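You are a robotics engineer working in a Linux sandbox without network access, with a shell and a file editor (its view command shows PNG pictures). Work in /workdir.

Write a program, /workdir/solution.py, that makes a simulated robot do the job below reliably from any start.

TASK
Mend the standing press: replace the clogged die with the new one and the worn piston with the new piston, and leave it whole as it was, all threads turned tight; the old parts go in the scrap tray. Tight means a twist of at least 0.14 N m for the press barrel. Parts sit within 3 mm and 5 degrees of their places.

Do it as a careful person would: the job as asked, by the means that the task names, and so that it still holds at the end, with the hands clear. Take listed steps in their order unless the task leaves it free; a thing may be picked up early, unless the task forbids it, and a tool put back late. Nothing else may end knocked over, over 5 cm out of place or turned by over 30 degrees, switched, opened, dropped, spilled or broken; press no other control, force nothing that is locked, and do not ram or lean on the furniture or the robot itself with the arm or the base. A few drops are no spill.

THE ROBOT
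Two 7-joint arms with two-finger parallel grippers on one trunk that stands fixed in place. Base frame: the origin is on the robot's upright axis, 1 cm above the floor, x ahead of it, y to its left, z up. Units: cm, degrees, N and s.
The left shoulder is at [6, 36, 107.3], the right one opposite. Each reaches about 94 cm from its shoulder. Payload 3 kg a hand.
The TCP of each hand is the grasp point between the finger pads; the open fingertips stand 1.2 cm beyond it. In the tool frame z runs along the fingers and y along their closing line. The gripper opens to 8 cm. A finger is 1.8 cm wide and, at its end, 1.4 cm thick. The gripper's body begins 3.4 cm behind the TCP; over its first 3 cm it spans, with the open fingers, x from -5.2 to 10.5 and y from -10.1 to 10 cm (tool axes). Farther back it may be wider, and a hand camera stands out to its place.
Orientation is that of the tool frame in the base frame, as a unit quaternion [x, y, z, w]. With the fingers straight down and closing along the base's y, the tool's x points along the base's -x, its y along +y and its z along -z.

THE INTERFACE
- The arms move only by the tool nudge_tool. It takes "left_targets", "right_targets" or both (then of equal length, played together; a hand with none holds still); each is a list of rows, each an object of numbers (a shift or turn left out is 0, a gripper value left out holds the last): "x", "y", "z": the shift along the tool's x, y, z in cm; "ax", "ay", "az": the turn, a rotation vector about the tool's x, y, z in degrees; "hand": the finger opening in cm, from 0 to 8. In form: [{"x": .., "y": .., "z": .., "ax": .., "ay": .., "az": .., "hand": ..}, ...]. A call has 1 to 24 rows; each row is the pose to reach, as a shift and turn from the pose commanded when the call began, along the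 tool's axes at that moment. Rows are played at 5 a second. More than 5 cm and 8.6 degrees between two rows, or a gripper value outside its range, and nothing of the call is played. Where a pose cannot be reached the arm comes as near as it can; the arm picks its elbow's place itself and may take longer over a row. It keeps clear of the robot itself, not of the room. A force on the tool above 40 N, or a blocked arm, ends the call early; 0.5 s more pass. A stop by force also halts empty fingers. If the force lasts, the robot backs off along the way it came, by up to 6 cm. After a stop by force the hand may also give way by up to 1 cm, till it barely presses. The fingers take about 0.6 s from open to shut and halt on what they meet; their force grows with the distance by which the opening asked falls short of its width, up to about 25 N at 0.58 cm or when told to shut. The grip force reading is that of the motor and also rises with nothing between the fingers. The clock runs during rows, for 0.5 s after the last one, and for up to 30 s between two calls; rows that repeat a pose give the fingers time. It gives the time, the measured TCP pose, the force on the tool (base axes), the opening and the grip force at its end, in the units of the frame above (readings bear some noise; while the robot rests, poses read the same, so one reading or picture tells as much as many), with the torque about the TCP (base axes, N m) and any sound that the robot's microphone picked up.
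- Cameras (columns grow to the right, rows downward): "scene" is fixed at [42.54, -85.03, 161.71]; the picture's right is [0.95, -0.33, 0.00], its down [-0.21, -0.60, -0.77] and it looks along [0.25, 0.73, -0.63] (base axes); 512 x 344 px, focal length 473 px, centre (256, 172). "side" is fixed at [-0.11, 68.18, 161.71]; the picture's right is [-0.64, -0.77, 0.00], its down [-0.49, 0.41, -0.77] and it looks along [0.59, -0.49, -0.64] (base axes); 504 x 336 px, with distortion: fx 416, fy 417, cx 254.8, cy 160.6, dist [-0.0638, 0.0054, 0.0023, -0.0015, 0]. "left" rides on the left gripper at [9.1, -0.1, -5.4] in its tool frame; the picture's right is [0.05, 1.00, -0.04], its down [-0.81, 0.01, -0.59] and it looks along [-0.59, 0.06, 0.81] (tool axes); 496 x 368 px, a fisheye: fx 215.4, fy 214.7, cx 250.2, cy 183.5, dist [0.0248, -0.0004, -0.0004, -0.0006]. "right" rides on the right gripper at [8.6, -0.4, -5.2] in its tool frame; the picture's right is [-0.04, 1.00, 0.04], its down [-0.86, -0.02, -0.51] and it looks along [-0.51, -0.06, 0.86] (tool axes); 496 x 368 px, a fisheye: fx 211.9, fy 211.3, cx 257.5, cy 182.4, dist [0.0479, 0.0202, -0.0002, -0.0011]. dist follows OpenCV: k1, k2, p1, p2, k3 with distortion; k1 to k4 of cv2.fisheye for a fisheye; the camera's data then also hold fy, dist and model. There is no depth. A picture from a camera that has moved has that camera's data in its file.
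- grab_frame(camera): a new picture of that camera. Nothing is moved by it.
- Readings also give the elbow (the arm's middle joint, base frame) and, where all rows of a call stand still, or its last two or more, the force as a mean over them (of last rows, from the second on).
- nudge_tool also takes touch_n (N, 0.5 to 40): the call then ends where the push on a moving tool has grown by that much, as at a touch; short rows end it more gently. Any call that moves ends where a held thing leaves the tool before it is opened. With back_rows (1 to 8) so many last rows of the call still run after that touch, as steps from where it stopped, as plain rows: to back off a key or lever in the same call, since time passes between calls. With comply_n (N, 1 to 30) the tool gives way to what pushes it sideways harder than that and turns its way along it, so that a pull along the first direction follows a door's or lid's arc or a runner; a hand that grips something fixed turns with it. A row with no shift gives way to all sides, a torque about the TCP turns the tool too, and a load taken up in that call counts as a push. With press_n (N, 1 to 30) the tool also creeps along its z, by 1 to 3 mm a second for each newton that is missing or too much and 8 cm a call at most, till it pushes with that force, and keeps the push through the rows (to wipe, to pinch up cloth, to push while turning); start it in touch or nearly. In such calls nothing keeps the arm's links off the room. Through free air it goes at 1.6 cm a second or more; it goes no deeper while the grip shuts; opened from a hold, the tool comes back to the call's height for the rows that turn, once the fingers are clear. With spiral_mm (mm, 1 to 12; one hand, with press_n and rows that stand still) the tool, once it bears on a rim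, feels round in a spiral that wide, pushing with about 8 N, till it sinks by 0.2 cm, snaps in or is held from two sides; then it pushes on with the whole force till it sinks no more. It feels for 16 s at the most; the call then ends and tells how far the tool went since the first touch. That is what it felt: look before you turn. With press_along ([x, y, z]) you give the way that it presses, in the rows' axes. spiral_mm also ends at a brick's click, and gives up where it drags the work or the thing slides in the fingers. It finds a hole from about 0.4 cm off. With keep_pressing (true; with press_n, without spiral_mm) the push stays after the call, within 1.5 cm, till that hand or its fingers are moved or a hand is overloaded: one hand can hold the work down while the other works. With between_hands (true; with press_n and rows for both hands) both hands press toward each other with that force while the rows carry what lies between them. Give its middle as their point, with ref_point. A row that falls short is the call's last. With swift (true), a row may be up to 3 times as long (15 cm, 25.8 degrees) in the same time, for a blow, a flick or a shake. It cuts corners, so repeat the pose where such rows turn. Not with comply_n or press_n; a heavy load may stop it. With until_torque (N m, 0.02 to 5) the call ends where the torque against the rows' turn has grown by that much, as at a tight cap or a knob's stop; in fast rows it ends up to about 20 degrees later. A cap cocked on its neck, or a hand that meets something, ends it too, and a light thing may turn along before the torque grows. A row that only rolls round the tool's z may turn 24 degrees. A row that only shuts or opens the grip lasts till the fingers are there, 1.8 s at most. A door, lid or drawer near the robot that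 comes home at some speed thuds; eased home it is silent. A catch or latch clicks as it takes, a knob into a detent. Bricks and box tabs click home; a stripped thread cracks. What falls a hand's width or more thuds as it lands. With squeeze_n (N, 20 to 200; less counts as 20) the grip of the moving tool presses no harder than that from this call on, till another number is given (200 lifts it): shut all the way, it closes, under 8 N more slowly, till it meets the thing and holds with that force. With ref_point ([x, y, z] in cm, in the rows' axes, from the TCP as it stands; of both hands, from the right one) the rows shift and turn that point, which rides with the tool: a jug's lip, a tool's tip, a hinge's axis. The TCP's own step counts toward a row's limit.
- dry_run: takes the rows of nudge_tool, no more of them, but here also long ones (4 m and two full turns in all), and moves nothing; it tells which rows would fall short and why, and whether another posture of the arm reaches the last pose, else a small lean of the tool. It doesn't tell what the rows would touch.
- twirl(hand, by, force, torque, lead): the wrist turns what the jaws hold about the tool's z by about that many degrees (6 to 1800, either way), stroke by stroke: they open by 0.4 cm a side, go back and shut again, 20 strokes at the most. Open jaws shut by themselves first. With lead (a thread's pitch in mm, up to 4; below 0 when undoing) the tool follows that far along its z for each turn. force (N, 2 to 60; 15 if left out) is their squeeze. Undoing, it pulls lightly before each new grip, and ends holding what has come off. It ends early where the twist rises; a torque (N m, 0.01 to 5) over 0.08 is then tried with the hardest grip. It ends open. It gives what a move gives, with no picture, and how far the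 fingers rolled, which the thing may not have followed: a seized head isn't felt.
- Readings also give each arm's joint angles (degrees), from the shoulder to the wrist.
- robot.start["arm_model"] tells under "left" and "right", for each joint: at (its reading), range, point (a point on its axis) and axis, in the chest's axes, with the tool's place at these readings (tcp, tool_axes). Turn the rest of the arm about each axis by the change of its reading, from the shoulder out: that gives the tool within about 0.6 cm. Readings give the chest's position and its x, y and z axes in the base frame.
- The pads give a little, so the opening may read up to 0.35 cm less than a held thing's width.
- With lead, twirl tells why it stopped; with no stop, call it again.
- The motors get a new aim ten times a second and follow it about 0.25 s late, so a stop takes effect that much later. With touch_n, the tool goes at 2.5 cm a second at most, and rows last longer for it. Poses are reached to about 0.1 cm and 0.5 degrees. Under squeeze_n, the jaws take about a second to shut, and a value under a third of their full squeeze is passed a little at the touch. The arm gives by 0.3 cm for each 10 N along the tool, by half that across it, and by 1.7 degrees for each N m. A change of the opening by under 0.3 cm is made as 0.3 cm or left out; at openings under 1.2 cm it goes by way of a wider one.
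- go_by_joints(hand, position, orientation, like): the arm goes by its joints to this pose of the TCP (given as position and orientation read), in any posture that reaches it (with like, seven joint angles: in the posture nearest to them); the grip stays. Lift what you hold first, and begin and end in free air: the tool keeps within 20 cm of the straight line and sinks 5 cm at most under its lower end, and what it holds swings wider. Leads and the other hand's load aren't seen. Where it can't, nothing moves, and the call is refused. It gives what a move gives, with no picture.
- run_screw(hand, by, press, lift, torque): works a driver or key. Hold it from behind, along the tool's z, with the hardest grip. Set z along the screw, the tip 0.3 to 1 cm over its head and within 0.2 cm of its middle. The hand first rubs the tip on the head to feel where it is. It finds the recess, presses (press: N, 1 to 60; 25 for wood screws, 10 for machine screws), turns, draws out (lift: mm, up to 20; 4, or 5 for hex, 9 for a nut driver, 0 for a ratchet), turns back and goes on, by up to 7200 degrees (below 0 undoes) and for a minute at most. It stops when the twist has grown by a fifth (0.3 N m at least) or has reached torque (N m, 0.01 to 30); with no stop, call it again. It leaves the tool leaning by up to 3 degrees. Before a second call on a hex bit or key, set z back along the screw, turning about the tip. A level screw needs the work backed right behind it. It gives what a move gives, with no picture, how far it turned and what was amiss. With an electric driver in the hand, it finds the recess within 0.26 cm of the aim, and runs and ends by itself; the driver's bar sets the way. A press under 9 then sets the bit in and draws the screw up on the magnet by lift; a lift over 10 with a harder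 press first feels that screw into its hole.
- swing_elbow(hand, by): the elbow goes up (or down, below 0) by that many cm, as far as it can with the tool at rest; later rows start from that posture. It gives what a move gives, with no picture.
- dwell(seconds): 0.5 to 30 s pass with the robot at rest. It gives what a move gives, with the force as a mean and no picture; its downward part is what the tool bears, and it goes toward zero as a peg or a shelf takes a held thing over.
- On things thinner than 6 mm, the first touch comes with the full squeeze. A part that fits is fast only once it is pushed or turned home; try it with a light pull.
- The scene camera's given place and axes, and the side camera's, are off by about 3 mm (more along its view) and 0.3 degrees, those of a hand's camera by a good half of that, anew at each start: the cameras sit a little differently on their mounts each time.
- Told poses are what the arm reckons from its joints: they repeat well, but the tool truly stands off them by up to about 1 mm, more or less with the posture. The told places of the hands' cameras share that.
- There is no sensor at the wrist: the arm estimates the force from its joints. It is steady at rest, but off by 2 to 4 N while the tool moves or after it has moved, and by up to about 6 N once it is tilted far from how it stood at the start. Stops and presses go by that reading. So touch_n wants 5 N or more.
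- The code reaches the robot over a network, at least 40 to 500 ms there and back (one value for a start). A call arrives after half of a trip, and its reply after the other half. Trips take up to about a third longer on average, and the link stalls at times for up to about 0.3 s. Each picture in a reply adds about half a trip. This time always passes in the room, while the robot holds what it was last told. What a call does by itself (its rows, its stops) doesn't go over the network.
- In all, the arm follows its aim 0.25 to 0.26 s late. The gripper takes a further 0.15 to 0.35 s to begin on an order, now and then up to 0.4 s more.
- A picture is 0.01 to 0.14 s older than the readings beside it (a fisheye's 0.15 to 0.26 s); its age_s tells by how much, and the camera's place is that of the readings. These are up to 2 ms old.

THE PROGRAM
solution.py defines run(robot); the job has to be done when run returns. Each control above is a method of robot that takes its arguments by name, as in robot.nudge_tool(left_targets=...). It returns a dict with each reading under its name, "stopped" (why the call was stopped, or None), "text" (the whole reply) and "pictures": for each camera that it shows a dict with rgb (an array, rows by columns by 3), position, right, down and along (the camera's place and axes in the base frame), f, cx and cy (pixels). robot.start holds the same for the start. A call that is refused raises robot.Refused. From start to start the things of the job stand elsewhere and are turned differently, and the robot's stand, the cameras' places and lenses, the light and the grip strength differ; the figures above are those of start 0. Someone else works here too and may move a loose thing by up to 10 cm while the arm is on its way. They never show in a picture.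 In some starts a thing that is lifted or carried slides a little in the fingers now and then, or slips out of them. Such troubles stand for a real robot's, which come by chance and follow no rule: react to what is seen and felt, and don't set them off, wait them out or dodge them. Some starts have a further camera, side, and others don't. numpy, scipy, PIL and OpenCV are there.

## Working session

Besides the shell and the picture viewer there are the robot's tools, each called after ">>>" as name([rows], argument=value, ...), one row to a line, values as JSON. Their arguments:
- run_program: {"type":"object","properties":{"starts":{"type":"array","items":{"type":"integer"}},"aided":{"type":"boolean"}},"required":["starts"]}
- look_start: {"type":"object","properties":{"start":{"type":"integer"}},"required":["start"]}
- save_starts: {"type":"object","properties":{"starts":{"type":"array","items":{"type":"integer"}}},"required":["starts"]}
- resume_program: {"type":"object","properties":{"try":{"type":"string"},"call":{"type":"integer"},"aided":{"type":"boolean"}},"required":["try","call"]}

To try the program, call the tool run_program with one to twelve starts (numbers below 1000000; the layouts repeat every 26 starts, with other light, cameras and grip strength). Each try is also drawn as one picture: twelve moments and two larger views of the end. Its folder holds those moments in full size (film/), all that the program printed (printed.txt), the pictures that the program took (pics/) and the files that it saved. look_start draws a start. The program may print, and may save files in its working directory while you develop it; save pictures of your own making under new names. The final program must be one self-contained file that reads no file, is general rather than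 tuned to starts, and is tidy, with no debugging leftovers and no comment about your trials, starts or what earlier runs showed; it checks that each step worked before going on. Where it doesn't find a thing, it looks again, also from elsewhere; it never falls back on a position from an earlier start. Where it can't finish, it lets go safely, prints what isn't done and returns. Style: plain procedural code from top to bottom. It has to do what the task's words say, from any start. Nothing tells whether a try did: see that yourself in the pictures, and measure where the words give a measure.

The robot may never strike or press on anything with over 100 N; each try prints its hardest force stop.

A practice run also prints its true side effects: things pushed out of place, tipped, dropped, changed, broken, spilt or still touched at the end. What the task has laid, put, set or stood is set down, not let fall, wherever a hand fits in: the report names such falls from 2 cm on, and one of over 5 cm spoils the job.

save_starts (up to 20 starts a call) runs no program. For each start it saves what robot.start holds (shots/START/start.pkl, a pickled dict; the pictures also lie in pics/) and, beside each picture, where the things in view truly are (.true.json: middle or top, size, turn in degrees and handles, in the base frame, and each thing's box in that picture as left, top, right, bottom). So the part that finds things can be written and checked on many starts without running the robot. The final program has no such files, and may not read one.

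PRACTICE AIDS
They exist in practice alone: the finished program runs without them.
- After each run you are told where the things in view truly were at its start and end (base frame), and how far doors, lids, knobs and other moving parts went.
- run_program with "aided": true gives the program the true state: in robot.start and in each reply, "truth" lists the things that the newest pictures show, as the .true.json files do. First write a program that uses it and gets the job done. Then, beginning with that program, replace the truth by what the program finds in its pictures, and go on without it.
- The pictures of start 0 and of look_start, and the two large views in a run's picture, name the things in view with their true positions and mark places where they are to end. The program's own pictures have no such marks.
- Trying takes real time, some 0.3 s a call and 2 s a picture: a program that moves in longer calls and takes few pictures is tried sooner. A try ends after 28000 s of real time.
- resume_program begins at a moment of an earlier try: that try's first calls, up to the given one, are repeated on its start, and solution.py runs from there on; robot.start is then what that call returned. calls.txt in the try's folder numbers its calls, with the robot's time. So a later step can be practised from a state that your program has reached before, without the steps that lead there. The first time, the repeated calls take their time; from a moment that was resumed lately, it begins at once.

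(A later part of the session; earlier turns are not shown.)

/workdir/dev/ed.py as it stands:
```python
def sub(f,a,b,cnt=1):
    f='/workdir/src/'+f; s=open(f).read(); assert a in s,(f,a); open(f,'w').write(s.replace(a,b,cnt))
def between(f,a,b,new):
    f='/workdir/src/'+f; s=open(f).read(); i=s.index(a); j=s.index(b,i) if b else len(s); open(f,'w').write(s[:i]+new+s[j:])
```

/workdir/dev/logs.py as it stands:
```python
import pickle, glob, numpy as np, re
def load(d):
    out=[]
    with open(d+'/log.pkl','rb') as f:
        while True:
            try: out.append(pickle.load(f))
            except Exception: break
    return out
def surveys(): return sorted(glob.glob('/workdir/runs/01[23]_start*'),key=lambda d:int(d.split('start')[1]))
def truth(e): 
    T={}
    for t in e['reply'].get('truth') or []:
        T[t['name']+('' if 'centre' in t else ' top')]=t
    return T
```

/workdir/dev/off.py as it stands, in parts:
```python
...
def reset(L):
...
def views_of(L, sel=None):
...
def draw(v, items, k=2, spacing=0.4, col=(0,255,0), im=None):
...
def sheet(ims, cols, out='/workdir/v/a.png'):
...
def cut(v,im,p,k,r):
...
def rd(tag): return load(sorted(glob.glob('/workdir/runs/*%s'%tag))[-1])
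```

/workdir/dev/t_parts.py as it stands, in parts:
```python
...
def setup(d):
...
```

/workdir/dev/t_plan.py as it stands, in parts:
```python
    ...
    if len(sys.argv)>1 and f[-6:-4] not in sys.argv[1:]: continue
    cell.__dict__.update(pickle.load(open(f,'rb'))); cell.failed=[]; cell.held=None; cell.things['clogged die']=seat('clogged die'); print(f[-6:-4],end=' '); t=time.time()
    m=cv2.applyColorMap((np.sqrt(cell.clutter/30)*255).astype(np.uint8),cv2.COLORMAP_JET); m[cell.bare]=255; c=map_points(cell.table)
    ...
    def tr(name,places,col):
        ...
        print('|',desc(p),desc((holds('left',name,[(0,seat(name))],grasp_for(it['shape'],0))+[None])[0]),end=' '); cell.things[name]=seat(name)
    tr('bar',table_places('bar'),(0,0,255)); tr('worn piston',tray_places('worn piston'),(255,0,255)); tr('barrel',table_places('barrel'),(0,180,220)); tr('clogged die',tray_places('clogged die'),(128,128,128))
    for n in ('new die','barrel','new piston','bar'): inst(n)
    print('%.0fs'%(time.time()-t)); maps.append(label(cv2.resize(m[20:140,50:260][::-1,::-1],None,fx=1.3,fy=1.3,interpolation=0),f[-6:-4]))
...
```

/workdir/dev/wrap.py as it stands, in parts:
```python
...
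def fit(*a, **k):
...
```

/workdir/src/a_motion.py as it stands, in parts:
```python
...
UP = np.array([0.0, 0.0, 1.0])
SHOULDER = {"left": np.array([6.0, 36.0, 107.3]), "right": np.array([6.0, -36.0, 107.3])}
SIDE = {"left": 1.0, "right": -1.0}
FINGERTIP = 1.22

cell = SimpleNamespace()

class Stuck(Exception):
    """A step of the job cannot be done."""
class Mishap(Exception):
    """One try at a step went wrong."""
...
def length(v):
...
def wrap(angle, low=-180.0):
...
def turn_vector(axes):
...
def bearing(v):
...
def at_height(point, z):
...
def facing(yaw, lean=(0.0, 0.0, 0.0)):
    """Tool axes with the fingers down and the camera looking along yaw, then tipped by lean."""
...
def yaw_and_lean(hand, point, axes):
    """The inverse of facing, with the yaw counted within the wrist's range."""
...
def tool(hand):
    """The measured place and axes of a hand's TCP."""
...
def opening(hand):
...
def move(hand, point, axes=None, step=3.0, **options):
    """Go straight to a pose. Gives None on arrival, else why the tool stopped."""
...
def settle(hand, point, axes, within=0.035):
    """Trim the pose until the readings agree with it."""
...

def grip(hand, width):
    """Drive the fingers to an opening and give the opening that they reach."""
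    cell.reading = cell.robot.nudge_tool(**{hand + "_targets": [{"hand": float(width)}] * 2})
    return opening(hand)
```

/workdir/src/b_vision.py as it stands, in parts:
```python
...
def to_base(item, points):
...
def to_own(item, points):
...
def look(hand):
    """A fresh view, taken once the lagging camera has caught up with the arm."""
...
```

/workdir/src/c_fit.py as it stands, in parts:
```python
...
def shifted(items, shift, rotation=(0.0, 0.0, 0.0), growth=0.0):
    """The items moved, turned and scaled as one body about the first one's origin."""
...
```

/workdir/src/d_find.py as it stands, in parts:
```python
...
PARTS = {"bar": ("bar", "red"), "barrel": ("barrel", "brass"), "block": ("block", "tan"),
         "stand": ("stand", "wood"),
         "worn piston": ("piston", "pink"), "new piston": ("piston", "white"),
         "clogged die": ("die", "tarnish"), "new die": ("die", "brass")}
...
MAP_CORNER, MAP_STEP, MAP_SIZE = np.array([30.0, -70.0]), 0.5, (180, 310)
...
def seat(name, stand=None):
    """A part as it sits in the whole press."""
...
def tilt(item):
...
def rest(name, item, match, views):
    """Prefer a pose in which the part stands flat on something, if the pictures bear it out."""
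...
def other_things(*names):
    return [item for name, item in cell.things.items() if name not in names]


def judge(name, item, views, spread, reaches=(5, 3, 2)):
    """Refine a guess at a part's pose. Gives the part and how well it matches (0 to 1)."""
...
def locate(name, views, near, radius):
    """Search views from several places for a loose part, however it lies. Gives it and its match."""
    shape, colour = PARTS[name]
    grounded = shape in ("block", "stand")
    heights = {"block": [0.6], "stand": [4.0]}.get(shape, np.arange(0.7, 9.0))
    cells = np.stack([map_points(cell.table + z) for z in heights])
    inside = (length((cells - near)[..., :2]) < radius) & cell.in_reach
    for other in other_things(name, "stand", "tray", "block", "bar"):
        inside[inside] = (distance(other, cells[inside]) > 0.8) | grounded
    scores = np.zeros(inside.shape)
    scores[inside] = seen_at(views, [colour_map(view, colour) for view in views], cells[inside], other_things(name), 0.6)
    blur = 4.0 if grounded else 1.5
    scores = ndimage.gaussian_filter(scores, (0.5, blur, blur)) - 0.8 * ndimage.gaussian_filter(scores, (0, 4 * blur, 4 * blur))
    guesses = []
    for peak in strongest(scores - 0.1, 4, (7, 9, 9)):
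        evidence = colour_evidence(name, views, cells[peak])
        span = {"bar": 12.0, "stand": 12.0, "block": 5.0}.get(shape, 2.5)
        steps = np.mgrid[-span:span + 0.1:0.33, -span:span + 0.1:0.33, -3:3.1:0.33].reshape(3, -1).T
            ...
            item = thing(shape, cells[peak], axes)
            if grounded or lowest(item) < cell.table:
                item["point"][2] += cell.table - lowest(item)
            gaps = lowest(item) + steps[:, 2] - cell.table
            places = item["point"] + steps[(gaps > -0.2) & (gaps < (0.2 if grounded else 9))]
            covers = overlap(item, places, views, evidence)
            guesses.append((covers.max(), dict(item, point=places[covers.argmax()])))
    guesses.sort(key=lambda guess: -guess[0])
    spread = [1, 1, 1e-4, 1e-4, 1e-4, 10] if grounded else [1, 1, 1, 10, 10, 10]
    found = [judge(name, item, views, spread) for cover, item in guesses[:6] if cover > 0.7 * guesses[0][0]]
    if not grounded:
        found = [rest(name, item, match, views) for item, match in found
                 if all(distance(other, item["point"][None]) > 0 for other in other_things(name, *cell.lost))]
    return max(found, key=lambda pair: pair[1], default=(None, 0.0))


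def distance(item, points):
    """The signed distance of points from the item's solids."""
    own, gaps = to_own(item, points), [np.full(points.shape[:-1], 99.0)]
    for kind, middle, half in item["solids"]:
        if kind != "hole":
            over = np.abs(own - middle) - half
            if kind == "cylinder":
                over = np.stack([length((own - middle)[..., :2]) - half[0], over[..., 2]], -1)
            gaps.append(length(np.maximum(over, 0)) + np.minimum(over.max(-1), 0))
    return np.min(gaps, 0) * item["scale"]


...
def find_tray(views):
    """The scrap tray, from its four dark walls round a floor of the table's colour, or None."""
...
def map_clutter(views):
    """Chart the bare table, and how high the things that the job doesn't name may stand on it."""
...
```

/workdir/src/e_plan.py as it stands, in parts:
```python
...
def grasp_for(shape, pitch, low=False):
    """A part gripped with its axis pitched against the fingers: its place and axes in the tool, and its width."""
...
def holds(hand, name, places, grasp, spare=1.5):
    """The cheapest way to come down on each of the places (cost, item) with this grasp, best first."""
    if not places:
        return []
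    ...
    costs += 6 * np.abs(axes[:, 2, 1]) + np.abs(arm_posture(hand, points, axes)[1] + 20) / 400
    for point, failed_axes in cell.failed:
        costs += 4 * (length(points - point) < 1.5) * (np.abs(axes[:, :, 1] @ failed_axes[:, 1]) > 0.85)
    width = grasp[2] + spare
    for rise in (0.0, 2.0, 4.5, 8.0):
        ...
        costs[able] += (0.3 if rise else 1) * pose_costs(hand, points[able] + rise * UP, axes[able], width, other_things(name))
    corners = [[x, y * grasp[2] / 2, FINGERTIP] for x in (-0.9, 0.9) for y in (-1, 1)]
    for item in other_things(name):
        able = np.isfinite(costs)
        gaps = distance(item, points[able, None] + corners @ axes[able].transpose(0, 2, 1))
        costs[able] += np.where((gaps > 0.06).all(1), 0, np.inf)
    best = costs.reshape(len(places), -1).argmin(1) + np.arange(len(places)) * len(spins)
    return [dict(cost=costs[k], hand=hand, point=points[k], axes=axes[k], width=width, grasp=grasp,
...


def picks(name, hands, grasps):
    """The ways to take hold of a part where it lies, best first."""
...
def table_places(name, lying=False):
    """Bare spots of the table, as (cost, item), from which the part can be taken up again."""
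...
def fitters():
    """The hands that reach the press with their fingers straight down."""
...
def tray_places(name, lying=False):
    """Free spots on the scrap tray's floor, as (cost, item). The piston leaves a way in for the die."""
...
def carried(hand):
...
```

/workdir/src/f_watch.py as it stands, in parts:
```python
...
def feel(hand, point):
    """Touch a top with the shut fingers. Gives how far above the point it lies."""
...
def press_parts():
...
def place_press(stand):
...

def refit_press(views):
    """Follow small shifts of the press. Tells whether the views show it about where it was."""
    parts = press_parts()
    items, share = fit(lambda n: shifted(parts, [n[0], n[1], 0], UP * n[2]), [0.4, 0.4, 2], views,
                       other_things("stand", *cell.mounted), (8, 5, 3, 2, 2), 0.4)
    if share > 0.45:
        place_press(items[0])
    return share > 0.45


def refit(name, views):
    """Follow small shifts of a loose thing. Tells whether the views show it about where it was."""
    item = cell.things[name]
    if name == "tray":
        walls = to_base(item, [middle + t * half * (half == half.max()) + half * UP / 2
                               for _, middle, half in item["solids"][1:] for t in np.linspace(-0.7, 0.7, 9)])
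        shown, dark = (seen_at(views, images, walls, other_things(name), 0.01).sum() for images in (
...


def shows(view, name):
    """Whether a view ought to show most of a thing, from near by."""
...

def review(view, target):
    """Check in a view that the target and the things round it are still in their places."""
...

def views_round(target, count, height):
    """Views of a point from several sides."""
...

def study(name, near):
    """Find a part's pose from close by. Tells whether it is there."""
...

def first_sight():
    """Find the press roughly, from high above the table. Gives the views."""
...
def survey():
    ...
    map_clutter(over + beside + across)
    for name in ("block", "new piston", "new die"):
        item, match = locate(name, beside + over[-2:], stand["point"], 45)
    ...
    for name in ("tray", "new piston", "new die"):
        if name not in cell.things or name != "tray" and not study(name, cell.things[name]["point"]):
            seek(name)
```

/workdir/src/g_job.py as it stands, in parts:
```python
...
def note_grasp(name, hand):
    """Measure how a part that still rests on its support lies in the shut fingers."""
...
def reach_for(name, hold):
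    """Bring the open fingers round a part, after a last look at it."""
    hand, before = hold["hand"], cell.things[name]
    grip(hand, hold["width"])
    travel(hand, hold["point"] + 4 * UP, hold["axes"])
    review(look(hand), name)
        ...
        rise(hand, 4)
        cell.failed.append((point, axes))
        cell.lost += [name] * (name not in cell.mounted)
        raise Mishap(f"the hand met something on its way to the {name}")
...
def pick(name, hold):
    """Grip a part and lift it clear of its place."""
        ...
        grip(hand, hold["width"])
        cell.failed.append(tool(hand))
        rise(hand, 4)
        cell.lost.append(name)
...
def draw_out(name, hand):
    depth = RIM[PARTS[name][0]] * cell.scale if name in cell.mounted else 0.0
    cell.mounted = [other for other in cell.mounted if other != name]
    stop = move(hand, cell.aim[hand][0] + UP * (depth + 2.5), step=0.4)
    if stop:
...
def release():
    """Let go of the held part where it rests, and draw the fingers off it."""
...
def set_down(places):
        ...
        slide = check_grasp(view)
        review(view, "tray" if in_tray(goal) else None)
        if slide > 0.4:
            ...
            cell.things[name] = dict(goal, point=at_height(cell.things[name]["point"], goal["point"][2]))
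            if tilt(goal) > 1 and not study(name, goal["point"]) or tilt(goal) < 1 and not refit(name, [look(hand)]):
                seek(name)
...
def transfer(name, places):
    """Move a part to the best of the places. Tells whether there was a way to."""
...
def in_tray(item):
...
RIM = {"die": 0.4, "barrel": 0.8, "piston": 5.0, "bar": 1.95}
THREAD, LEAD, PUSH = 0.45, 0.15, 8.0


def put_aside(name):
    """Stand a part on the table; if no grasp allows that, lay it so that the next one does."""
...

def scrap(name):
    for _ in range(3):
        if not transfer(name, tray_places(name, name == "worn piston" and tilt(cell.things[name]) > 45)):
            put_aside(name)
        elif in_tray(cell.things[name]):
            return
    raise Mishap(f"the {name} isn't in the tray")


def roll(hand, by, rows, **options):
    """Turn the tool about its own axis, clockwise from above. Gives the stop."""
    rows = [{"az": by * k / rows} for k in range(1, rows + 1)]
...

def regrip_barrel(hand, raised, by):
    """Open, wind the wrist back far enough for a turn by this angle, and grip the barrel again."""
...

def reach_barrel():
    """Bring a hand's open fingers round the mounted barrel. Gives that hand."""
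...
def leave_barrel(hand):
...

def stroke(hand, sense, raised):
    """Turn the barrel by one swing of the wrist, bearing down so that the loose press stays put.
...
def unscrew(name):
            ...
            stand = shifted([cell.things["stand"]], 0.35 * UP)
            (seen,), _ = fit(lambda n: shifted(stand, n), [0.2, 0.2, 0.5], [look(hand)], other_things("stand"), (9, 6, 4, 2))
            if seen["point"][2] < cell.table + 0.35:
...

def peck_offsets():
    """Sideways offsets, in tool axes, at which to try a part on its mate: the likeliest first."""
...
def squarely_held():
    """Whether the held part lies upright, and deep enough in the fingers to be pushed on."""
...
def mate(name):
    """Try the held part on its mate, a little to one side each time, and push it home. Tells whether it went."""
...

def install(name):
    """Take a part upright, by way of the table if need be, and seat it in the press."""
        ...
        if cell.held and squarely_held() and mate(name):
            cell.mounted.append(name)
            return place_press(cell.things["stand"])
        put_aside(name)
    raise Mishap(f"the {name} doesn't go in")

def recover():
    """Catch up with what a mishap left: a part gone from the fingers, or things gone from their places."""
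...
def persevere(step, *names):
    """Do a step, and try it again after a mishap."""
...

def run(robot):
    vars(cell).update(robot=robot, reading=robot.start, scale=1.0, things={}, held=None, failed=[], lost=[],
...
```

```bash
cd /workdir && grep -h " press \[" runs/016_*/out.txt | awk '{print $NF}' | sort -n | head -20 | tr '\n' ' '; python - <<'E'
exec(open('/workdir/dev/ed.py').read())
sub('a_motion.py','''def grip(hand, width):
    """Drive the fingers to an opening and give the opening that they reach."""
    cell.reading = cell.robot.nudge_tool(**{hand + "_targets": [{"hand": float(width)}] * 2})
''','''def grip(hand, width, squeeze=HARDEST):
    """Drive the fingers to an opening and give the opening that they reach."""
    cell.reading = cell.robot.nudge_tool(**{hand + "_targets": [{"hand": float(width)}] * 2}, squeeze_n=squeeze)
''')
sub('a_motion.py','FINGERTIP = 1.22\n','FINGERTIP = 1.22\nHARDEST = 200\n')
between('e_plan.py','    corners = [[x, y','    best = costs.reshape','''    corners = [[x, y * grasp[2] / 2, FINGERTIP] for x in (-0.9, 0.9) for y in (-1, 1)]
    able = np.isfinite(costs)
    tips = points[able, None] + corners @ axes[able].transpose(0, 2, 1)
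    gaps = np.min([tips[..., 2] - cell.table] + [distance(item, tips) for item in other_things(name)], 0)
    costs[able] += np.where((gaps > 0.06).all(1), 0, np.inf)
''')
between('f_watch.py','def refit_press','def refit(','''def refit_press(views):
    """Follow small shifts and turns of the press. Tells whether the views show it about where it was."""
    fits = []
    for yaw in sorted(range(-21, 22, 3), key=abs):
        parts = shifted(press_parts(), 0, UP * yaw)
        fits.append(fit(lambda n: shifted(parts, [n[0], n[1], 0], UP * n[2]), [0.4, 0.4, 2], views,
                        other_things("stand", *cell.mounted), (8, 5, 3, 2, 2), 0.4))
        if fits[-1][1] > 0.65:
            break
    items, share = max(fits, key=lambda found: found[1])
    if share > 0.55:
        place_press(items[0])
    return share > 0.55


''')
between('f_watch.py','def review','def views_round','''def review(view, *targets):
    """Check in a view that the targets and the things round them are still in their places."""
    targets = ["stand" if name in cell.mounted else name for name in targets]
    for name in list(cell.things):
        if name not in (*cell.mounted, carried(view["hand"])) and (name in targets or shows(view, name)):
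            before = dict(cell.things)
            if not (refit_press([view]) if name == "stand" else refit(name, [view])):
                cell.lost.append(name)
            if name not in targets:
                cell.things = before
    if cell.lost:
        raise Mishap("not seen in place: " + ", ".join(cell.lost))


''')
between('f_watch.py','def study','def first_sight','''def record(name, item):
    """Take a thing's new place for true."""
    if name in cell.mounted and length(item["point"] - seat(name)["point"]) > 1:
        cell.mounted.remove(name)
    cell.things[name] = item
    place_press(cell.things["stand"])


def study(name, guess):
    """Find a thing's pose from close by a guess at it. Tells whether it is there."""
    before = dict(cell.things), list(cell.mounted)
    record(name, guess)
    views = views_round(guess["point"], 3, 24 if name == "stand" else 13)
    item, match = locate(name, views, guess["point"], 14 if name in ("bar", "stand") else 6)
    cell.things, cell.mounted = before
    if match > 0.52:
        record(name, item)
    return match > 0.52


def seek(name):
    """Look for a thing round its last place, then over the rest of the table."""
    stand = cell.things["stand"]
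    last = cell.things.get(name, stand)["point"]
    for target in [last] + [to_base(stand, [x, -8, 0]) for x in (22, -22, 0, 42, -42)]:
        views = views_round(at_height(target, cell.table), 3, 26 if "stand" in cell.lost else 20)
        if name == "tray":
            tray = find_tray(views)
            if tray:
                return record(name, tray)
        else:
            item, match = locate(name, views, target, 26)
            if match > 0.35 and study(name, item):
                return
    if name != "block":
        raise Stuck(f"the {name} is nowhere to be seen")
    cell.things.pop(name, None)


''')
sub('f_watch.py','study(name, cell.things[name]["point"])','study(name, cell.things[name])')
sub('d_find.py','''    return [item for name, item in cell.things.items() if name not in names]
''','''    """All things but the named ones, where the stand includes what is mounted on it."""
    names = (*names, *cell.mounted) if "stand" in names else names
    return [item for name, item in cell.things.items() if name not in names]
''')
for f in ('f_watch.py','g_job.py'): sub(f,'other_things("stand", *cell.mounted)','other_things("stand")')
sub('d_find.py','''    for other in other_things(name, "stand", "tray", "block", "bar"):
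        inside[inside] = (distance(other, cells[inside]) > 0.8) | grounded
''','''    for other in other_things(name, *cell.lost):
        if other["shape"] in ("die", "piston", "barrel") and not grounded:
            inside[inside] = distance(other, cells[inside]) > 0.8
''')
sub('g_job.py','study(name, goal["point"])','study(name, goal)')
sub('g_job.py','''        cell.failed.append((point, axes))
''','')
sub('g_job.py','''        cell.failed.append(tool(hand))
''','')
sub('g_job.py','''    hand, before = hold["hand"], cell.things[name]
''','''    hand, before = hold["hand"], cell.things[name]
    cell.tried.append((hold["point"], hold["axes"]))
''')
sub('e_plan.py','''    for point, failed_axes in cell.failed:
        costs += 4 * (length(points - point) < 1.5) * (np.abs(axes[:, :, 1] @ failed_axes[:, 1]) > 0.85)''','''    for point, tried_axes in cell.tried:
        costs += 4 * (length(points - point) < 1.5) * ((axes * tried_axes).sum((1, 2)) > 2.7)''')
sub('g_job.py','''    depth = RIM[PARTS[name][0]] * cell.scale if name in cell.mounted else 0.0
    cell.mounted = [other for other in cell.mounted if other != name]
''','''    """Lift the gripped part straight up, out of the press if it is in it."""
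    depth = RIM[PARTS[name][0]] * cell.scale * (length(cell.things[name]["point"] - seat(name)["point"]) < 3)
    cell.mounted, cell.tried = [other for other in cell.mounted if other != name], []
''')
sub('g_job.py','review(view, "tray" if in_tray(goal) else None)','review(view, *["tray"][:int(in_tray(goal))])')
sub('g_job.py','THREAD, LEAD, PUSH = 0.45, 0.15, 8.0\n','''THREAD, LEAD = 0.45, 0.15
# The twist to be shown, in N m: the 0.14 asked for and a margin for the reading's noise.
TIGHT = 0.2
''')
between('g_job.py','def scrap','def roll','''def scrap(name):
    """Put an old part in the tray, by way of the table if need be, and see that it is there."""
    for _ in range(4):
        if not cell.held and in_tray(cell.things[name]):
            return review(views_round(cell.things[name]["point"], 1, 13)[0], name, "tray")
        if not transfer(name, tray_places(name, name == "worn piston" and tilt(cell.things[name]) > 45)):
            put_aside(name)
    raise Mishap(f"the {name} isn't in the tray")


''')
between('g_job.py','def regrip_barrel','def reach_barrel','''def regrip_barrel(hand, raised, by, squeeze=HARDEST):
    """Wind the open hand back far enough for a turn by this angle, and grip the barrel again."""
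    offset, _, width = grasp_for("barrel", 0)
    point = seat("barrel")["point"] + UP * (offset[2] + raised)
    yaw = bearing(point - SHOULDER[hand]) - 45 * SIDE[hand] + by / 2
    move(hand, point + 0.3 * UP, facing(yaw_and_lean(hand, *tool(hand))[0]))
    back = yaw_and_lean(hand, *tool(hand))[0] - yaw
    roll(hand, back, int(abs(back) / 20) + 1)
    settle(hand, point, facing(yaw), 0.06)
    if abs(grip(hand, 0, squeeze) + 0.1 - width) > 0.45:
        leave_barrel(hand)
        raise Mishap("the fingers missed the barrel")


''')
between('g_job.py','def stroke','def peck_offsets','''def stroke(hand, sense, raised, squeeze, bear):
    """Turn the barrel by one swing of the wrist, or till its thread holds.

    The hand bears down with a share of its squeeze, so that the pads skid before the loose press
    turns along. Gives the angle turned, and the twist at the end: the moment's drop on letting go.
    """
    regrip_barrel(hand, raised, 250 * sense, squeeze)
    push = dict(press_n=max(2.0, bear * cell.reading[hand + "_finger_force"]))
    limit = dict(until_torque=0.27) if sense > 0 else {}
    roll(hand, 0, 4, **push)
    moments = [sense * cell.reading[hand + "_moment"][2]]
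    while len(moments) < 9 and moments[-1] < np.median(moments[:-1] or moments) + 0.25:
        stop = roll(hand, 30 * sense, 4, **push, **limit)
        if stop:
            roll(hand, 6 * sense, 8, **push)
            break
        moments.append(sense * cell.reading[hand + "_moment"][2])
    borne = cell.reading[hand + "_moment"][2]
    grip(hand, opening(hand) + 1.6)
    twist = sense * (borne - cell.reading[hand + "_moment"][2])
    if twist > 0.1:
        review(look(hand), "stand")
    return 30 * (len(moments) - 1), twist


def comes_free(hand):
    """Lift the barrel a little. Keeps hold of it if the press stays behind, and tells so."""
    regrip_barrel(hand, THREAD - 0.3, 0)
    cell.things["barrel"] = shifted([seat("barrel")], THREAD * UP)[0]
    note_grasp("barrel", hand)
    move(hand, cell.aim[hand][0] + 0.7 * UP, step=0.15)
    stand = shifted([cell.things["stand"]], 0.35 * UP)
    (seen,), _ = fit(lambda n: shifted(stand, n), [0.2, 0.2, 0.5], [look(hand)], [cell.things["barrel"]], (9, 6, 4, 2))
    if seen["point"][2] > cell.table + 0.35:
        move(hand, cell.aim[hand][0] - 0.7 * UP, step=0.15)
        grip(hand, 4.8)
        cell.held = None
    return bool(cell.held)


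def unscrew(name):
    """Undo the barrel till it lifts off without the press."""
    if name not in cell.mounted:
        return
    hand, turned, holds_fast = reach_barrel(), 0.0, 0
    for _ in range(24):
        angle, twist = stroke(hand, -1, min(THREAD, LEAD * turned / 360), HARDEST, (0.3, 0.45, 0.12)[holds_fast % 3])
        if twist > 0.1:
            holds_fast += 1
        else:
            turned += angle
        if turned > 360 * (THREAD / LEAD + 0.7) and comes_free(hand):
            return draw_out(name, hand)
    leave_barrel(hand)
    raise Stuck("the barrel doesn't come off")


def tighten(name):
    """Set the barrel on, run it down its thread till it holds, and prove its twist and its height."""
    install(name)
    hand, turned, twists = reach_barrel(), 0.0, []
    for _ in range(30):
        effort = (HARDEST, 0.15) if twists and max(twists) < TIGHT else (28, 0.33)
        angle, twist = stroke(hand, 1, max(0.0, THREAD - LEAD * turned / 360), *effort)
        turned += angle
        twists = twists + [twist] if twist > 0.1 else []
        if len(twists) > 1 and max(twists) > TIGHT or len(twists) > 4 or turned > 2400:
            break
    leave_barrel(hand)
    if max(twists, default=0) < TIGHT - 0.04 or height_over_seat(name, hand) > 0.22:
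        unscrew(name)
        raise Mishap("the barrel didn't run down tight")


''')
between('g_job.py','def install','def recover','''def height_over_seat(name, hand):
    """Feel how far the top of a part in the press stands above where it belongs."""
    item = seat(name)
    return feel(hand, to_base(item, UP * max(middle[2] + half[2] for _, middle, half in item["solids"])))


def install(name):
    """Take a part upright, by way of the table if need be, seat it in the press and feel that it is home."""
    shape = PARTS[name][0]
    for _ in range(7):
        if name in cell.mounted:
            return
        if not cell.held and tilt(cell.things[name]) < 3:
            ways = [way for hand in fitters() for way in picks(name, [hand], [grasp_for(shape, 0)])]
            if ways:
                pick(name, ways[0])
        hand = cell.held and cell.held["hand"]
        if not (hand and squarely_held() and mate(name)):
            put_aside(name)
            continue
        height = 0.0 if name == "barrel" else height_over_seat(name, hand)
        cell.things[name] = shifted([seat(name)], height * UP)[0]
        if abs(height) > 0.22:
            cell.lost += [name] * (height < 0 or shape == "die")
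            raise Mishap(f"the {name} isn't felt in its seat")
        cell.mounted.append(name)
    raise Mishap(f"the {name} doesn't go in")


def inspect(name):
    """See from above that the press is whole, with its topmost part lying true."""
    install(name)
    views = views_round(cell.things["stand"]["point"], 3, 24)
    item, match = judge(name, seat(name), views, [0.3, 0.3, 0.3, 2, 2, 2])
    if not refit_press(views) or match < 0.42:
        cell.lost += ["stand"] + [name] * (match < 0.42)
        raise Mishap("the press isn't seen whole")
    if length(item["point"] - seat(name)["point"]) > 0.45 or length(turn_vector(item["axes"].T @ seat(name)["axes"])) > 4:
        cell.mounted.remove(name)
        cell.things[name] = item
        raise Mishap(f"the {name} lies askew")


''')
between('g_job.py','def run(',None,'''def let_go():
    """Set down what is held: on a free spot of the table, or else on what lies under it."""
    cell.lost = []
    try:
        if cell.held:
            persevere(put_aside, cell.held["name"])
    except Stuck:
        if cell.held:
            hand = cell.held["hand"]
            move(hand, at_height(cell.aim[hand][0], cell.table + 1.5), step=0.3, touch_n=6)
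            release()


def run(robot):
    vars(cell).update(robot=robot, reading=robot.start, scale=1.0, things={}, held=None, tried=[], lost=[],
                      mounted=["bar", "worn piston", "barrel", "clogged die"], clutter=np.zeros(MAP_SIZE),
                      trim={hand: np.zeros(6) for hand in SIDE}, casts={hand: [[0, 0]] for hand in SIDE})
    cell.aim = {hand: tool(hand) for hand in SIDE}
    steps = [(survey,), (put_aside, "bar"), (scrap, "worn piston"), (unscrew, "barrel"), (put_aside, "barrel"),
             (scrap, "clogged die"), (install, "new die"), (tighten, "barrel"), (install, "new piston"),
             (install, "bar"), (inspect, "bar"), (scrap, "worn piston"), (scrap, "clogged die")]
    try:
        while steps:
            persevere(*steps[0])
            del steps[0]
        print("The press is mended.")
    except (Stuck, robot.Refused) as trouble:
        print(f"Stopped, as {trouble}. Not done:", ", ".join(" ".join([step.__name__, *names]) for step, *names in steps))
    for step, *names in ((let_go,), (park, "left"), (park, "right")) if cell.things else ():
        try:
            step(*names)
        except (Stuck, Mishap, robot.Refused) as trouble:
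            print(f"The hands aren't cleared, as {trouble}.")
''')
sub('g_job.py','''        cell.things[name] = shifted([seat(name)], height * UP)[0]
        if abs(height) > 0.22:
''','''        if abs(height) > 0.22:
            cell.things[name] = shifted([seat(name)], height * UP)[0]
''')
sub('g_job.py','''        cell.mounted.append(name)
    raise Mishap(f"the {name} doesn't go in")''','''        cell.mounted.append(name)
        cell.things[name] = seat(name)
    raise Mishap(f"the {name} doesn't go in")''')
sub('g_job.py','[name] * (height < 0 or shape == "die")','[name] if height < 0 or shape == "die" else []')
sub('g_job.py','["stand"] + [name] * (match < 0.42)','["stand", name] if match < 0.42 else ["stand"]')
E
sed -i 's/cell.failed=\[\]/cell.tried=[]; cell.lost=[]; cell.mounted=[]/' dev/t_plan.py
python - <<'E'
s=open('/workdir/dev/t_plan.py').read()
s=s.replace("tr('clogged die',tray_places('clogged die'),(128,128,128))\n","tr('clogged die',tray_places('clogged die'),(128,128,128)) or (tr('clogged die',table_places('clogged die'),(128,128,128)),tr('clogged die',tray_places('clogged die'),(128,128,128)))\n")
open('/workdir/dev/t_plan.py','w').write(s)
E
timeout 550 python dev/t_plan.py | sed 's/| L0([0-9.]*) L0([0-9.]*)/ok/g'
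```

```text
0.10 0.13 0.22 0.44 0.68 0.70 0.71 0.71 0.74 0.74 0.75 0.75 0.76 0.77 0.77 0.78 0.78 0.78 0.79 0.79 26 bar L0>0(4.0) worn p L10>10(1.2) barrel L10>10(1.6) clogge R0>0(6.2) ok ok ok ok 7s
27 bar L0>0(5.4) worn p R0>0(1.3) barrel L0>0(1.1) clogge R0>0(1.3) ok ok ok ok 6s
28 bar L0>0(3.0) worn p R20>20(3.4) barrel L0>0(0.3) clogge R0>24(1.5) ok ok new pi NONE new pi L4>2(3.3) new pi L48>40(4.8) ok ok 8s
29 bar L0>0(3.5) worn p R0>0(1.2) barrel L0>0(0.5) clogge R0>0(1.2) ok ok ok ok 7s
30 bar L0>0(3.7) worn p R10>10(1.8) barrel L0>0(0.3) clogge R0>0(2.5) new di L10>10(8.1) ok ok new pi NONE new pi L14>12(8.1) new pi R48>40(7.1) ok ok 8s
31 bar R0>0(8.5) worn p R0>0(0.7) barrel L0>0(1.1) clogge R0>12(1.1) ok ok ok bar R0>0(10.1) | NONE L0(0.1) 7s
32 bar L0>0(3.9) worn p R0>0(1.3) barrel L0>0(0.4) clogge R0>0(1.7) ok ok ok ok 6s
33 bar L0>0(6.2) worn p R0>0(1.7) barrel L0>0(1.0) clogge R0>0(1.7) ok ok ok ok 5s
34 bar L0>0(3.3) worn p R20>20(4.1) barrel L0>0(1.1) clogge L0>24(9.2) new di NONE new di NONE new di NONE | NONE L0(0.2) ok ok ok 7s
35 bar L0>0(7.4) worn p R0>0(1.0) barrel L10>10(1.9) clogge R0>0(2.0) ok ok new pi L10>10(2.1) ok ok 6s
36 bar L0>0(3.6) worn p L20>20(3.1) barrel L0>0(0.7) clogge L0>12(2.5) ok ok new pi NONE new pi L2>2(3.9) new pi L48>40(5.1) ok ok 7s
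37 bar L0>0(5.4) worn p R30>30(13.6) barrel L10>10(1.6) clogge R0>24(17.6) ok ok ok ok 4s
38 bar L0>0(3.1) worn p R0>0(2.0) barrel L10>10(1.9) clogge R0>0(3.7) new di L10>10(6.8) ok ok ok ok 6s
39 bar R0>0(5.0) worn p R0>0(1.2) barrel L0>0(0.3) clogge R0>0(1.1) ok ok ok ok 5s
41 bar L0>0(4.9) worn p R0>0(1.0) barrel L0>0(0.3) clogge R0>0(1.4) ok ok ok ok 6s
42 bar L0>0(3.9) worn p R0>0(1.2) barrel L0>0(0.8) clogge R0>0(1.2) ok ok ok ok 5s
43 bar L0>0(6.5) worn p R20>20(3.8) barrel L0>0(0.7) clogge NONE clogge L0>0(2.7) clogge R0>24(2.5) ok ok new pi NONE new pi L3>2(6.2) new pi L38>50(8.0) ok ok 8s
44 bar L0>0(3.1) worn p R10>10(2.0) barrel L0>0(0.5) clogge R0>12(1.5) ok ok ok ok 6s
45 bar L0>0(6.3) worn p R0>0(1.0) barrel L0>0(0.6) clogge R0>0(1.6) ok ok ok ok 6s
46 bar L10>10(11.2) worn p R20>20(4.2) barrel L0>0(0.4) clogge L0>24(9.9) new di L30>30(6.8) ok ok new pi NONE new pi L7>8(4.1) new pi L48>40(4.7) ok ok 8s
47 bar L0>0(5.4) worn p L0>0(2.4) barrel L0>0(0.2) clogge NONE clogge L0>0(2.6) clogge R0>0(3.0) ok ok ok ok 7s
48 bar R0>0(9.9) worn p R0>0(2.2) barrel L0>0(1.1) clogge R0>0(2.2) new di L10>10(5.0) ok ok new pi NONE new pi L3>2(4.0) new pi L48>40(4.8) ok bar R0>0(8.7) ok 7s
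49 bar L10>10(3.6) worn p R0>0(1.9) barrel L10>10(1.1) clogge R0>0(3.4) ok ok ok ok 6s
51 bar L0>0(3.0) worn p L0>0(2.4) barrel L0>0(0.7) clogge L0>0(4.4) ok ok ok ok 6s
```

```bash
cd /workdir && python - <<'E'
exec(open('/workdir/dev/off.py').read())
for f in sorted(glob.glob('dev/cell*.pkl')):
    cell.__dict__.update(pickle.load(open(f,'rb'))); cell.tried=[]; cell.held=None; cell.lost=[]; cell.mounted=[]
    d=cell.things['new die']; b=cell.things['block']; p=cell.things['new piston']
    for k in ('bar','worn piston','barrel'): cell.things.pop(k)
    w=picks('new die',['left'],[grasp_for('die',0)])
    print(f[-6:-4],'die in block',to_own(b,d['point']),'t%.0f'%tilt(d),'pist',to_own(b,p['point']),'s%.2f'%cell.scale,'R%.0f'%length((d['point']-SHOULDER['left'])[:2]),'to stand',to_own(cell.things['stand'],d['point'])[:2],'%.1f'%w[0]['cost'] if w else None)
E
```

```text
26 die in block [-1.96 -3.86  1.9 ] t0 pist [-4.31  9.59  3.53] s0.97 R74 to stand [ 20.52 -15.55] 0.2
27 die in block [ 2.91 10.81  0.73] t0 pist [-3.02 11.8   3.53] s1.01 R77 to stand [23.78 -1.52] 0.7
28 die in block [1.27 3.1  1.9 ] t0 pist [ 6.69 -7.63  1.41] s0.99 R60 to stand [ 19.64 -11.59] 0.4
29 die in block [-0.3  -3.31  1.9 ] t0 pist [-2.53  5.77  3.53] s0.93 R70 to stand [ 27.59 -16.25] 0.2
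30 die in block [ 5.07 -5.72  0.73] t0 pist [-5.68 -8.14  1.44] s0.98 R81 to stand [ 17.42 -18.22] None
31 die in block [-2.34 -2.31  1.9 ] t0 pist [ 2.7  -6.63  3.53] s0.96 R72 to stand [22.42 -7.79] 0.4
32 die in block [-2.87  2.4   1.9 ] t0 pist [-1.26 -3.56  4.7 ] s0.95 R61 to stand [ 23.58 -12.46] 0.9
33 die in block [2.53 9.38 0.73] t0 pist [10.61  4.98  3.53] s0.96 R69 to stand [18.8 -7.3] 0.6
34 die in block [4.09 0.18 1.9 ] t0 pist [-0.27 -6.4   3.53] s0.93 R65 to stand [19.82 -4.11] None
35 die in block [-2.43 -6.09  0.73] t0 pist [-4.98  2.69  4.7 ] s1.08 R71 to stand [25.89 -1.56] 6.4
36 die in block [-2.33  1.29  1.9 ] t0 pist [ 1.13 -8.41  1.38] s1.04 R63 to stand [20.34 -1.97] 0.4
37 die in block [5.5  3.34 1.9 ] t0 pist [-2.48 -3.24  4.7 ] s1.06 R73 to stand [18.52 -9.53] 0.2
38 die in block [-6.52  7.38  0.73] t0 pist [ 1.74 -2.97  4.7 ] s1.05 R63 to stand [16.77 -2.46] None
39 die in block [-2.79 -6.91  0.73] t0 pist [-0.07 -1.66  4.7 ] s1.05 R77 to stand [  3.99 -17.68] 2.7
41 die in block [ 0.09 -3.41  1.9 ] t0 pist [-10.82  -4.39   3.53] s0.93 R72 to stand [ 22.14 -16.25] 0.3
42 die in block [-6.63  2.32  1.9 ] t0 pist [3.49 0.02 4.7 ] s0.98 R67 to stand [14.21 -8.59] 0.3
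43 die in block [0.01 1.79 1.9 ] t0 pist [-11.83  -2.95   1.38] s1.06 R67 to stand [21.74 -8.01] 0.5
44 die in block [-6.88  9.51  0.73] t0 pist [-0.66 -2.99  4.7 ] s0.94 R61 to stand [19.37 -6.24] 5.1
45 die in block [-4.93  3.6   1.9 ] t0 pist [-2.93 -1.98  4.7 ] s1.06 R73 to stand [17.51 -2.07] 2.0
46 die in block [ 2.77 -5.18  0.73] t0 pist [-4.04 -9.04  1.42] s1.05 R66 to stand [25.4  -6.94] None
47 die in block [-1.33  2.41  1.9 ] t0 pist [-0.87 -6.59  3.53] s0.99 R62 to stand [22.42  3.27] 0.6
48 die in block [ 3.18 -3.33  1.9 ] t0 pist [-0.01  8.97  1.37] s1.01 R79 to stand [ 28.2  -14.52] None
49 die in block [-3.11 -2.56  1.9 ] t0 pist [-6.26  0.94  4.7 ] s1.08 R67 to stand [ 12.21 -14.18] 1.9
51 die in block [-6.56 -2.78  1.9 ] t0 pist [-3.92  5.91  3.53] s1.01 R66 to stand [16.67 -8.3 ] 0.2
```

```bash
cd /workdir && ls runs | grep start34; cat dev/t_parts.py | head -40; python - <<'E'
exec(open('/workdir/dev/off.py').read())
L=rd('012_start34'); T=reset(L); V=views_of(L)
cell.__dict__.update(pickle.load(open('dev/cell34.pkl','rb')))
p=cell.things['block']['point']; V=sorted([v for v in V if v['hand']=='left'],key=lambda v:length(v['eye']-p))[:3]
sheet([cut(v,draw(v,[cell.things[k] for k in ('block','new die','new piston')],3),p,3,230) for v in V],3)
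print({k:(t.get('centre'),t.get('yaw')) for k,t in T.items() if 'new' in k or 'block' in k or 'spare' in k})
E
```

```text
012_start34
exec(open('dev/off.py').read())
import time
def setup(d):
    L=load(d); T=reset(L); V=views_of(L); P=list(true_press(T).values())
    Q,sh=fit(lambda n:shifted(P,[n[0],n[1],0],UP*n[2]),[1,1,3],V[5:12],trim_spread=[.2,.2,.3,.2,.2,.2],spacing=.6)
    fit(lambda n:Q,[],V[2:5],trim_spread=[.2]*6,spacing=.6)
    cell.things=dict(zip(('stand','bar','barrel','worn piston'),Q))
    return L,T,V
if __name__=='__main__':
  ims=[];maps=[]
  for d in surveys():
    if len(sys.argv)>1 and d[-2:] not in sys.argv[1:]: continue
    L,T,V=setup(d); print(d[-2:],end=' '); t=time.time()
    tr=find_tray(V[2:4]+V[5:7]); tt=T['scrap tray top']
    if tr: cell.things['tray']=tr
    map_clutter(V[2:4]+V[5:12])
    for name in ('block','new piston','new die'):
        it,sc=locate(name,V[9:12]+V[7:9],cell.things['stand']['point'],45)
        tt=T[name if name!='block' else 'spares block']
        if it is None: print('|',name,'NONE',end=' '); continue
        cell.things[name]=it
        print('|',(it['point']-tt['centre'])[:2 if name=='block' else 3],'t%.0f/%d %.2f'%(np.degrees(np.arccos(it['axes'][2,2].clip(-1,1))),tt['tilt'],sc),end=' ')
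    map_clutter(V[2:4]+V[5:12]); print('%.0fs'%(time.time()-t))
    pickle.dump(cell.__dict__,open('/workdir/dev/cell%s.pkl'%d[-2:],'wb'))
    ims.append(label(draw(V[10],[cell.things[k] for k in ('new piston','new die','block') if k in cell.things],1,.5)[20:250,110:390],d[-2:]))
    m=cv2.applyColorMap((np.sqrt(cell.clutter/30)*255).astype(np.uint8),cv2.COLORMAP_JET); m[cell.bare]=255; c=map_points(cell.table)
    for it in cell.things.values():
        for z in (.3,1.8,4): m[distance(it,c+z*UP)<0]=(0,0,0)
    m[np.abs(length((c-SHOULDER['left'])[...,:2])-79)<.25]=(255,0,255)
    maps.append(label(m[::-1,::-1],d[-2:]))
  sheet(ims,6); sheet(maps,5,'v/b.png')
{'new die': ([71.1, 35.2, 76.2], -42.0), 'new piston': ([65.5, 40.1, 77.7], -17.0), 'spares block': ([71.4, 39.0, 75.7], -98.0)}
```

View /workdir/v/a.png

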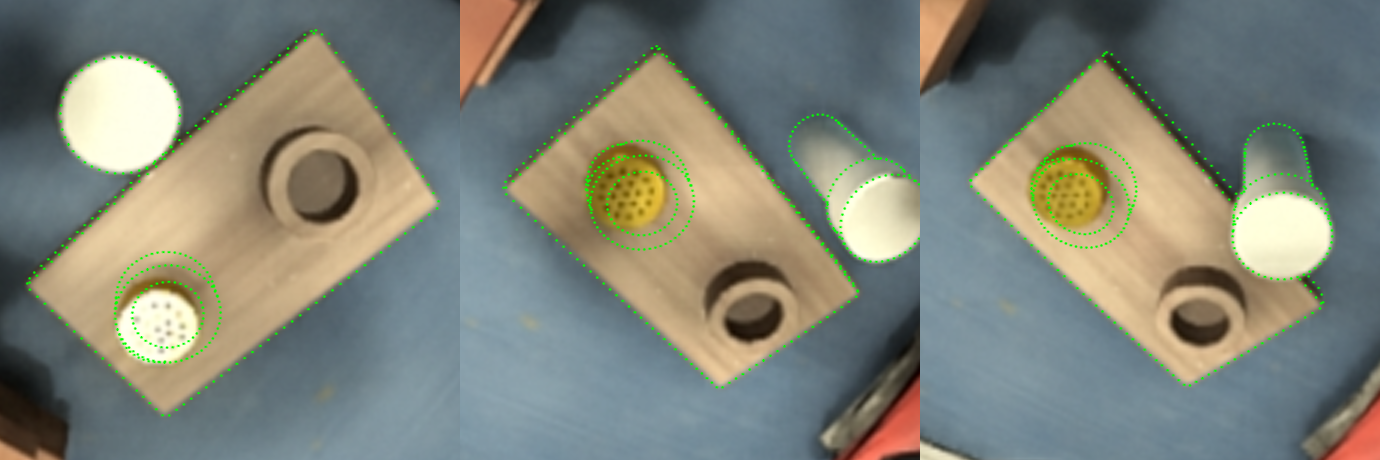

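```bash
cd /workdir && python - <<'E'
exec(open('/workdir/dev/ed.py').read())
between('d_find.py','    for other in other_things(name, *cell.lost):\n','    scores = np.zeros(inside.shape)','''    rivals = [item for item in other_things(name, *cell.lost) if item["shape"] in ("die", "piston", "barrel") and not grounded]
    for rival in rivals:
        inside[inside] = distance(rival, cells[inside]) > 0.8
''')
between('d_find.py','    spread = [1, 1, 1e-4, 1e-4, 1e-4, 10] if','def distance','''    items = [item for cover, item in guesses[:6] if cover > 0.7 * guesses[0][0]]
    if shape == "block":
        items += [shifted([item], 0, UP * 180)[0] for item in items]
    found = [judge(name, item, views, [1, 1, 1e-4, 1e-4, 1e-4, 10] if grounded else [1, 1, 1, 10, 10, 10]) for item in items]
    if not grounded:
        found = [rest(name, item, match, views) for item, match in found
                 if all(distance(rival, item["point"][None]) > 0 for rival in rivals)]
    return max(found, key=lambda pair: pair[1], default=(None, 0.0))


''')
sub('f_watch.py','for name in ("block", "new piston", "new die"):','for name in ("block", "new piston", "new die", "block"):')
s=open('dev/t_parts.py').read()
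s=s.replace("('block','new piston','new die'):","('block','new piston','new die','block'):").replace("    return L,T,V","    cell.lost=[]; cell.mounted=[]\n    return L,T,V")
s=s.replace("        print('|',(it","        if name=='block': print('blk%.0f %.2f'%(wrap(bearing(it['axes'][:,0])-tt['yaw']),sc),end=' '); continue\n        print('|',(it")
open('dev/t_parts.py','w').write(s)
E
(python dev/t_parts.py 26 27 28 29 30 31 32 33 34 35 36 37 > /tmp/a.txt &  python dev/t_parts.py 38 39 41 42 43 44 45 46 47 48 49 51 > /tmp/b.txt; wait); cat /tmp/a.txt /tmp/b.txt | sed 's/\[[^]]*\]//g; s/  */ /g'
```

```text
26 blk-180 0.84 | t0/0 0.82 | t0/0 0.87 blk-180 0.86 15s
27 blk0 0.61 | t0/0 0.80 | t0/0 0.86 blk0 0.61 17s
28 blk180 0.81 | t87/87 0.78 | t0/0 0.75 blk180 0.83 15s
29 blk179 0.79 | t0/0 0.77 | t0/0 0.83 blk179 0.83 17s
30 blk180 0.83 | t86/87 0.71 | t0/0 0.83 blk180 0.84 16s
31 blk-180 0.79 | t0/0 0.77 | t0/0 0.71 blk0 0.66 18s
32 blk-180 0.79 | t0/0 0.74 | t0/0 0.84 blk-180 0.84 16s
33 blk180 0.83 | t0/0 0.83 | t0/0 0.80 blk180 0.83 16s
34 blk0 0.73 | t0/0 0.80 | t0/0 0.84 blk0 0.74 16s
35 blk-1 0.59 | t0/0 0.76 | t0/0 0.85 blk-1 0.61 18s
36 blk-180 0.79 | t88/87 0.76 | t0/0 0.88 blk-180 0.82 19s
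37 blk0 0.58 | t0/0 0.78 | t0/0 0.83 blk0 0.62 17s
38 blk-180 0.81 | t0/0 0.77 | t0/0 0.83 blk-180 0.84 19s
39 blk180 0.80 | t0/0 0.68 | t0/0 0.83 blk180 0.86 15s
41 blk180 0.82 | t0/0 0.75 | t0/0 0.76 blk180 0.83 18s
42 blk180 0.73 | t0/0 0.76 | t0/0 0.85 blk180 0.82 16s
43 blk-180 0.79 | t86/87 0.76 | t0/0 0.68 blk-180 0.82 17s
44 blk-179 0.83 | t0/0 0.73 | t0/0 0.81 blk-179 0.86 15s
45 blk180 0.69 | t0/0 0.71 | t0/0 0.81 blk180 0.78 15s
46 blk180 0.81 | t87/87 0.80 | t28/31 0.77 blk180 0.82 18s
47 blk-180 0.80 | t0/0 0.79 | t0/0 0.87 blk-180 0.84 20s
48 blk179 0.83 | t87/87 0.75 | t0/0 0.71 blk179 0.85 16s
49 blk-180 0.76 | t0/0 0.75 | t0/0 0.85 blk-180 0.81 17s
51 blk179 0.81 | t0/0 0.80 | t0/0 0.82 blk179 0.84 16s
```

```bash
cd /workdir && grep -n "block" src/d_find.py | head -20; cat > /tmp/x.py <<'E'
__name__='x'; exec(open('dev/t_parts.py').read())
_j=judge
def judge(n,it,*a,**k):
    r=_j(n,it,*a,**k); print(it['point'],bearing(it['axes'][:,0]).round(),'->',r[0]['point'],bearing(r[0]['axes'][:,0]).round(),'%.2f'%r[1]); return r
for k in ('34','27'):
    L,T,V=setup('runs/012_start'+k); map_clutter(V[2:4]+V[5:12]); print(T['spares block'])
    locate('block',V[9:12]+V[7:9],cell.things['stand']['point'],45)
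E
python /tmp/x.py | cut -c1-200
```

```text
5:PARTS = {"bar": ("bar", "red"), "barrel": ("barrel", "brass"), "block": ("block", "tan"),
85:    if shape in ("bar", "stand", "block"):
86:        return [turn(UP * yaw) for yaw in (range(0, 360, 15) if shape == "block" else range(0, 180, 6))]
146:        blocked = np.zeros(len(disc), bool)
148:            blocked |= screened(item, eye, disc + 2.0 * unit(eye - disc))
149:        for pixel in project(view, disc[blocked]).round().astype(int).tolist():
171:    grounded = shape in ("block", "stand")
172:    heights = {"block": [0.6], "stand": [4.0]}.get(shape, np.arange(0.7, 9.0))
185:        span = {"bar": 12.0, "stand": 12.0, "block": 5.0}.get(shape, 2.5)
197:    if shape == "block":
{'name': 'spares block', 'centre': [71.4, 39.0, 75.7], 'size': [13.1, 7.5, 2.6], 'yaw': -98.0, 'tilt': 0, 'foot_top_z': [74.4, 77.0]}
[71.78 38.97 74.37] 75.0 -> [71.65 39.01 74.37] 78.0 0.54
[71.78 38.97 74.37] -105.0 -> [71.35 39.1  74.37] -98.0 0.73
[71.12 39.63 74.37] -90.0 -> [71.34 39.11 74.37] -98.0 0.73
[71.12 39.63 74.37] 90.0 -> [71.14 39.47 74.37] 87.0 0.53
[71.45 39.3  74.37] 60.0 -> [71.4  39.33 74.37] 61.0 0.32
[71.45 39.3  74.37] -120.0 -> [71.38 39.28 74.37] -120.0 0.29
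[71.78 38.97 74.37] -105.0 -> [71.35 39.1  74.37] -98.0 0.73
[71.78 38.97 74.37] 75.0 -> [71.65 39.01 74.37] 78.0 0.54
[71.12 39.63 74.37] 90.0 -> [71.14 39.47 74.37] 87.0 0.53
[71.12 39.63 74.37] -90.0 -> [71.34 39.11 74.37] -98.0 0.73
[71.45 39.3  74.37] -120.0 -> [71.38 39.28 74.37] -120.0 0.29
[71.45 39.3  74.37] 60.0 -> [71.4  39.33 74.37] 61.0 0.32
{'name': 'spares block', 'centre': [70.6, 27.9, 75.2], 'size': [14.2, 8.1, 2.8], 'yaw': -84.0, 'tilt': 0, 'foot_top_z': [73.7, 76.6]}
[70.78 27.76 73.67] 90.0 -> [70.91 27.83 73.67] 92.0 0.59
[70.78 27.76 73.67] -90.0 -> [70.63 27.79 73.67] -84.0 0.61
[70.45 27.76 73.67] -75.0 -> [70.63 27.8  73.67] -84.0 0.61
[70.45 27.76 73.67] 105.0 -> [70.28 27.77 73.67] 102.0 0.57
[70.78 27.76 73.67] -105.0 -> [70.69 27.81 73.67] -105.0 0.29
[70.78 27.76 73.67] 75.0 -> [70.73 27.76 73.67] 77.0 0.37
[70.78 27.76 73.67] -90.0 -> [70.63 27.79 73.67] -84.0 0.61
[70.78 27.76 73.67] 90.0 -> [70.91 27.83 73.67] 92.0 0.59
[70.45 27.76 73.67] 105.0 -> [70.28 27.77 73.67] 102.0 0.57
[70.45 27.76 73.67] -75.0 -> [70.63 27.8  73.67] -84.0 0.61
[70.78 27.76 73.67] 75.0 -> [70.73 27.76 73.67] 77.0 0.37
[70.78 27.76 73.67] -105.0 -> [70.69 27.81 73.67] -105.0 0.29
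```

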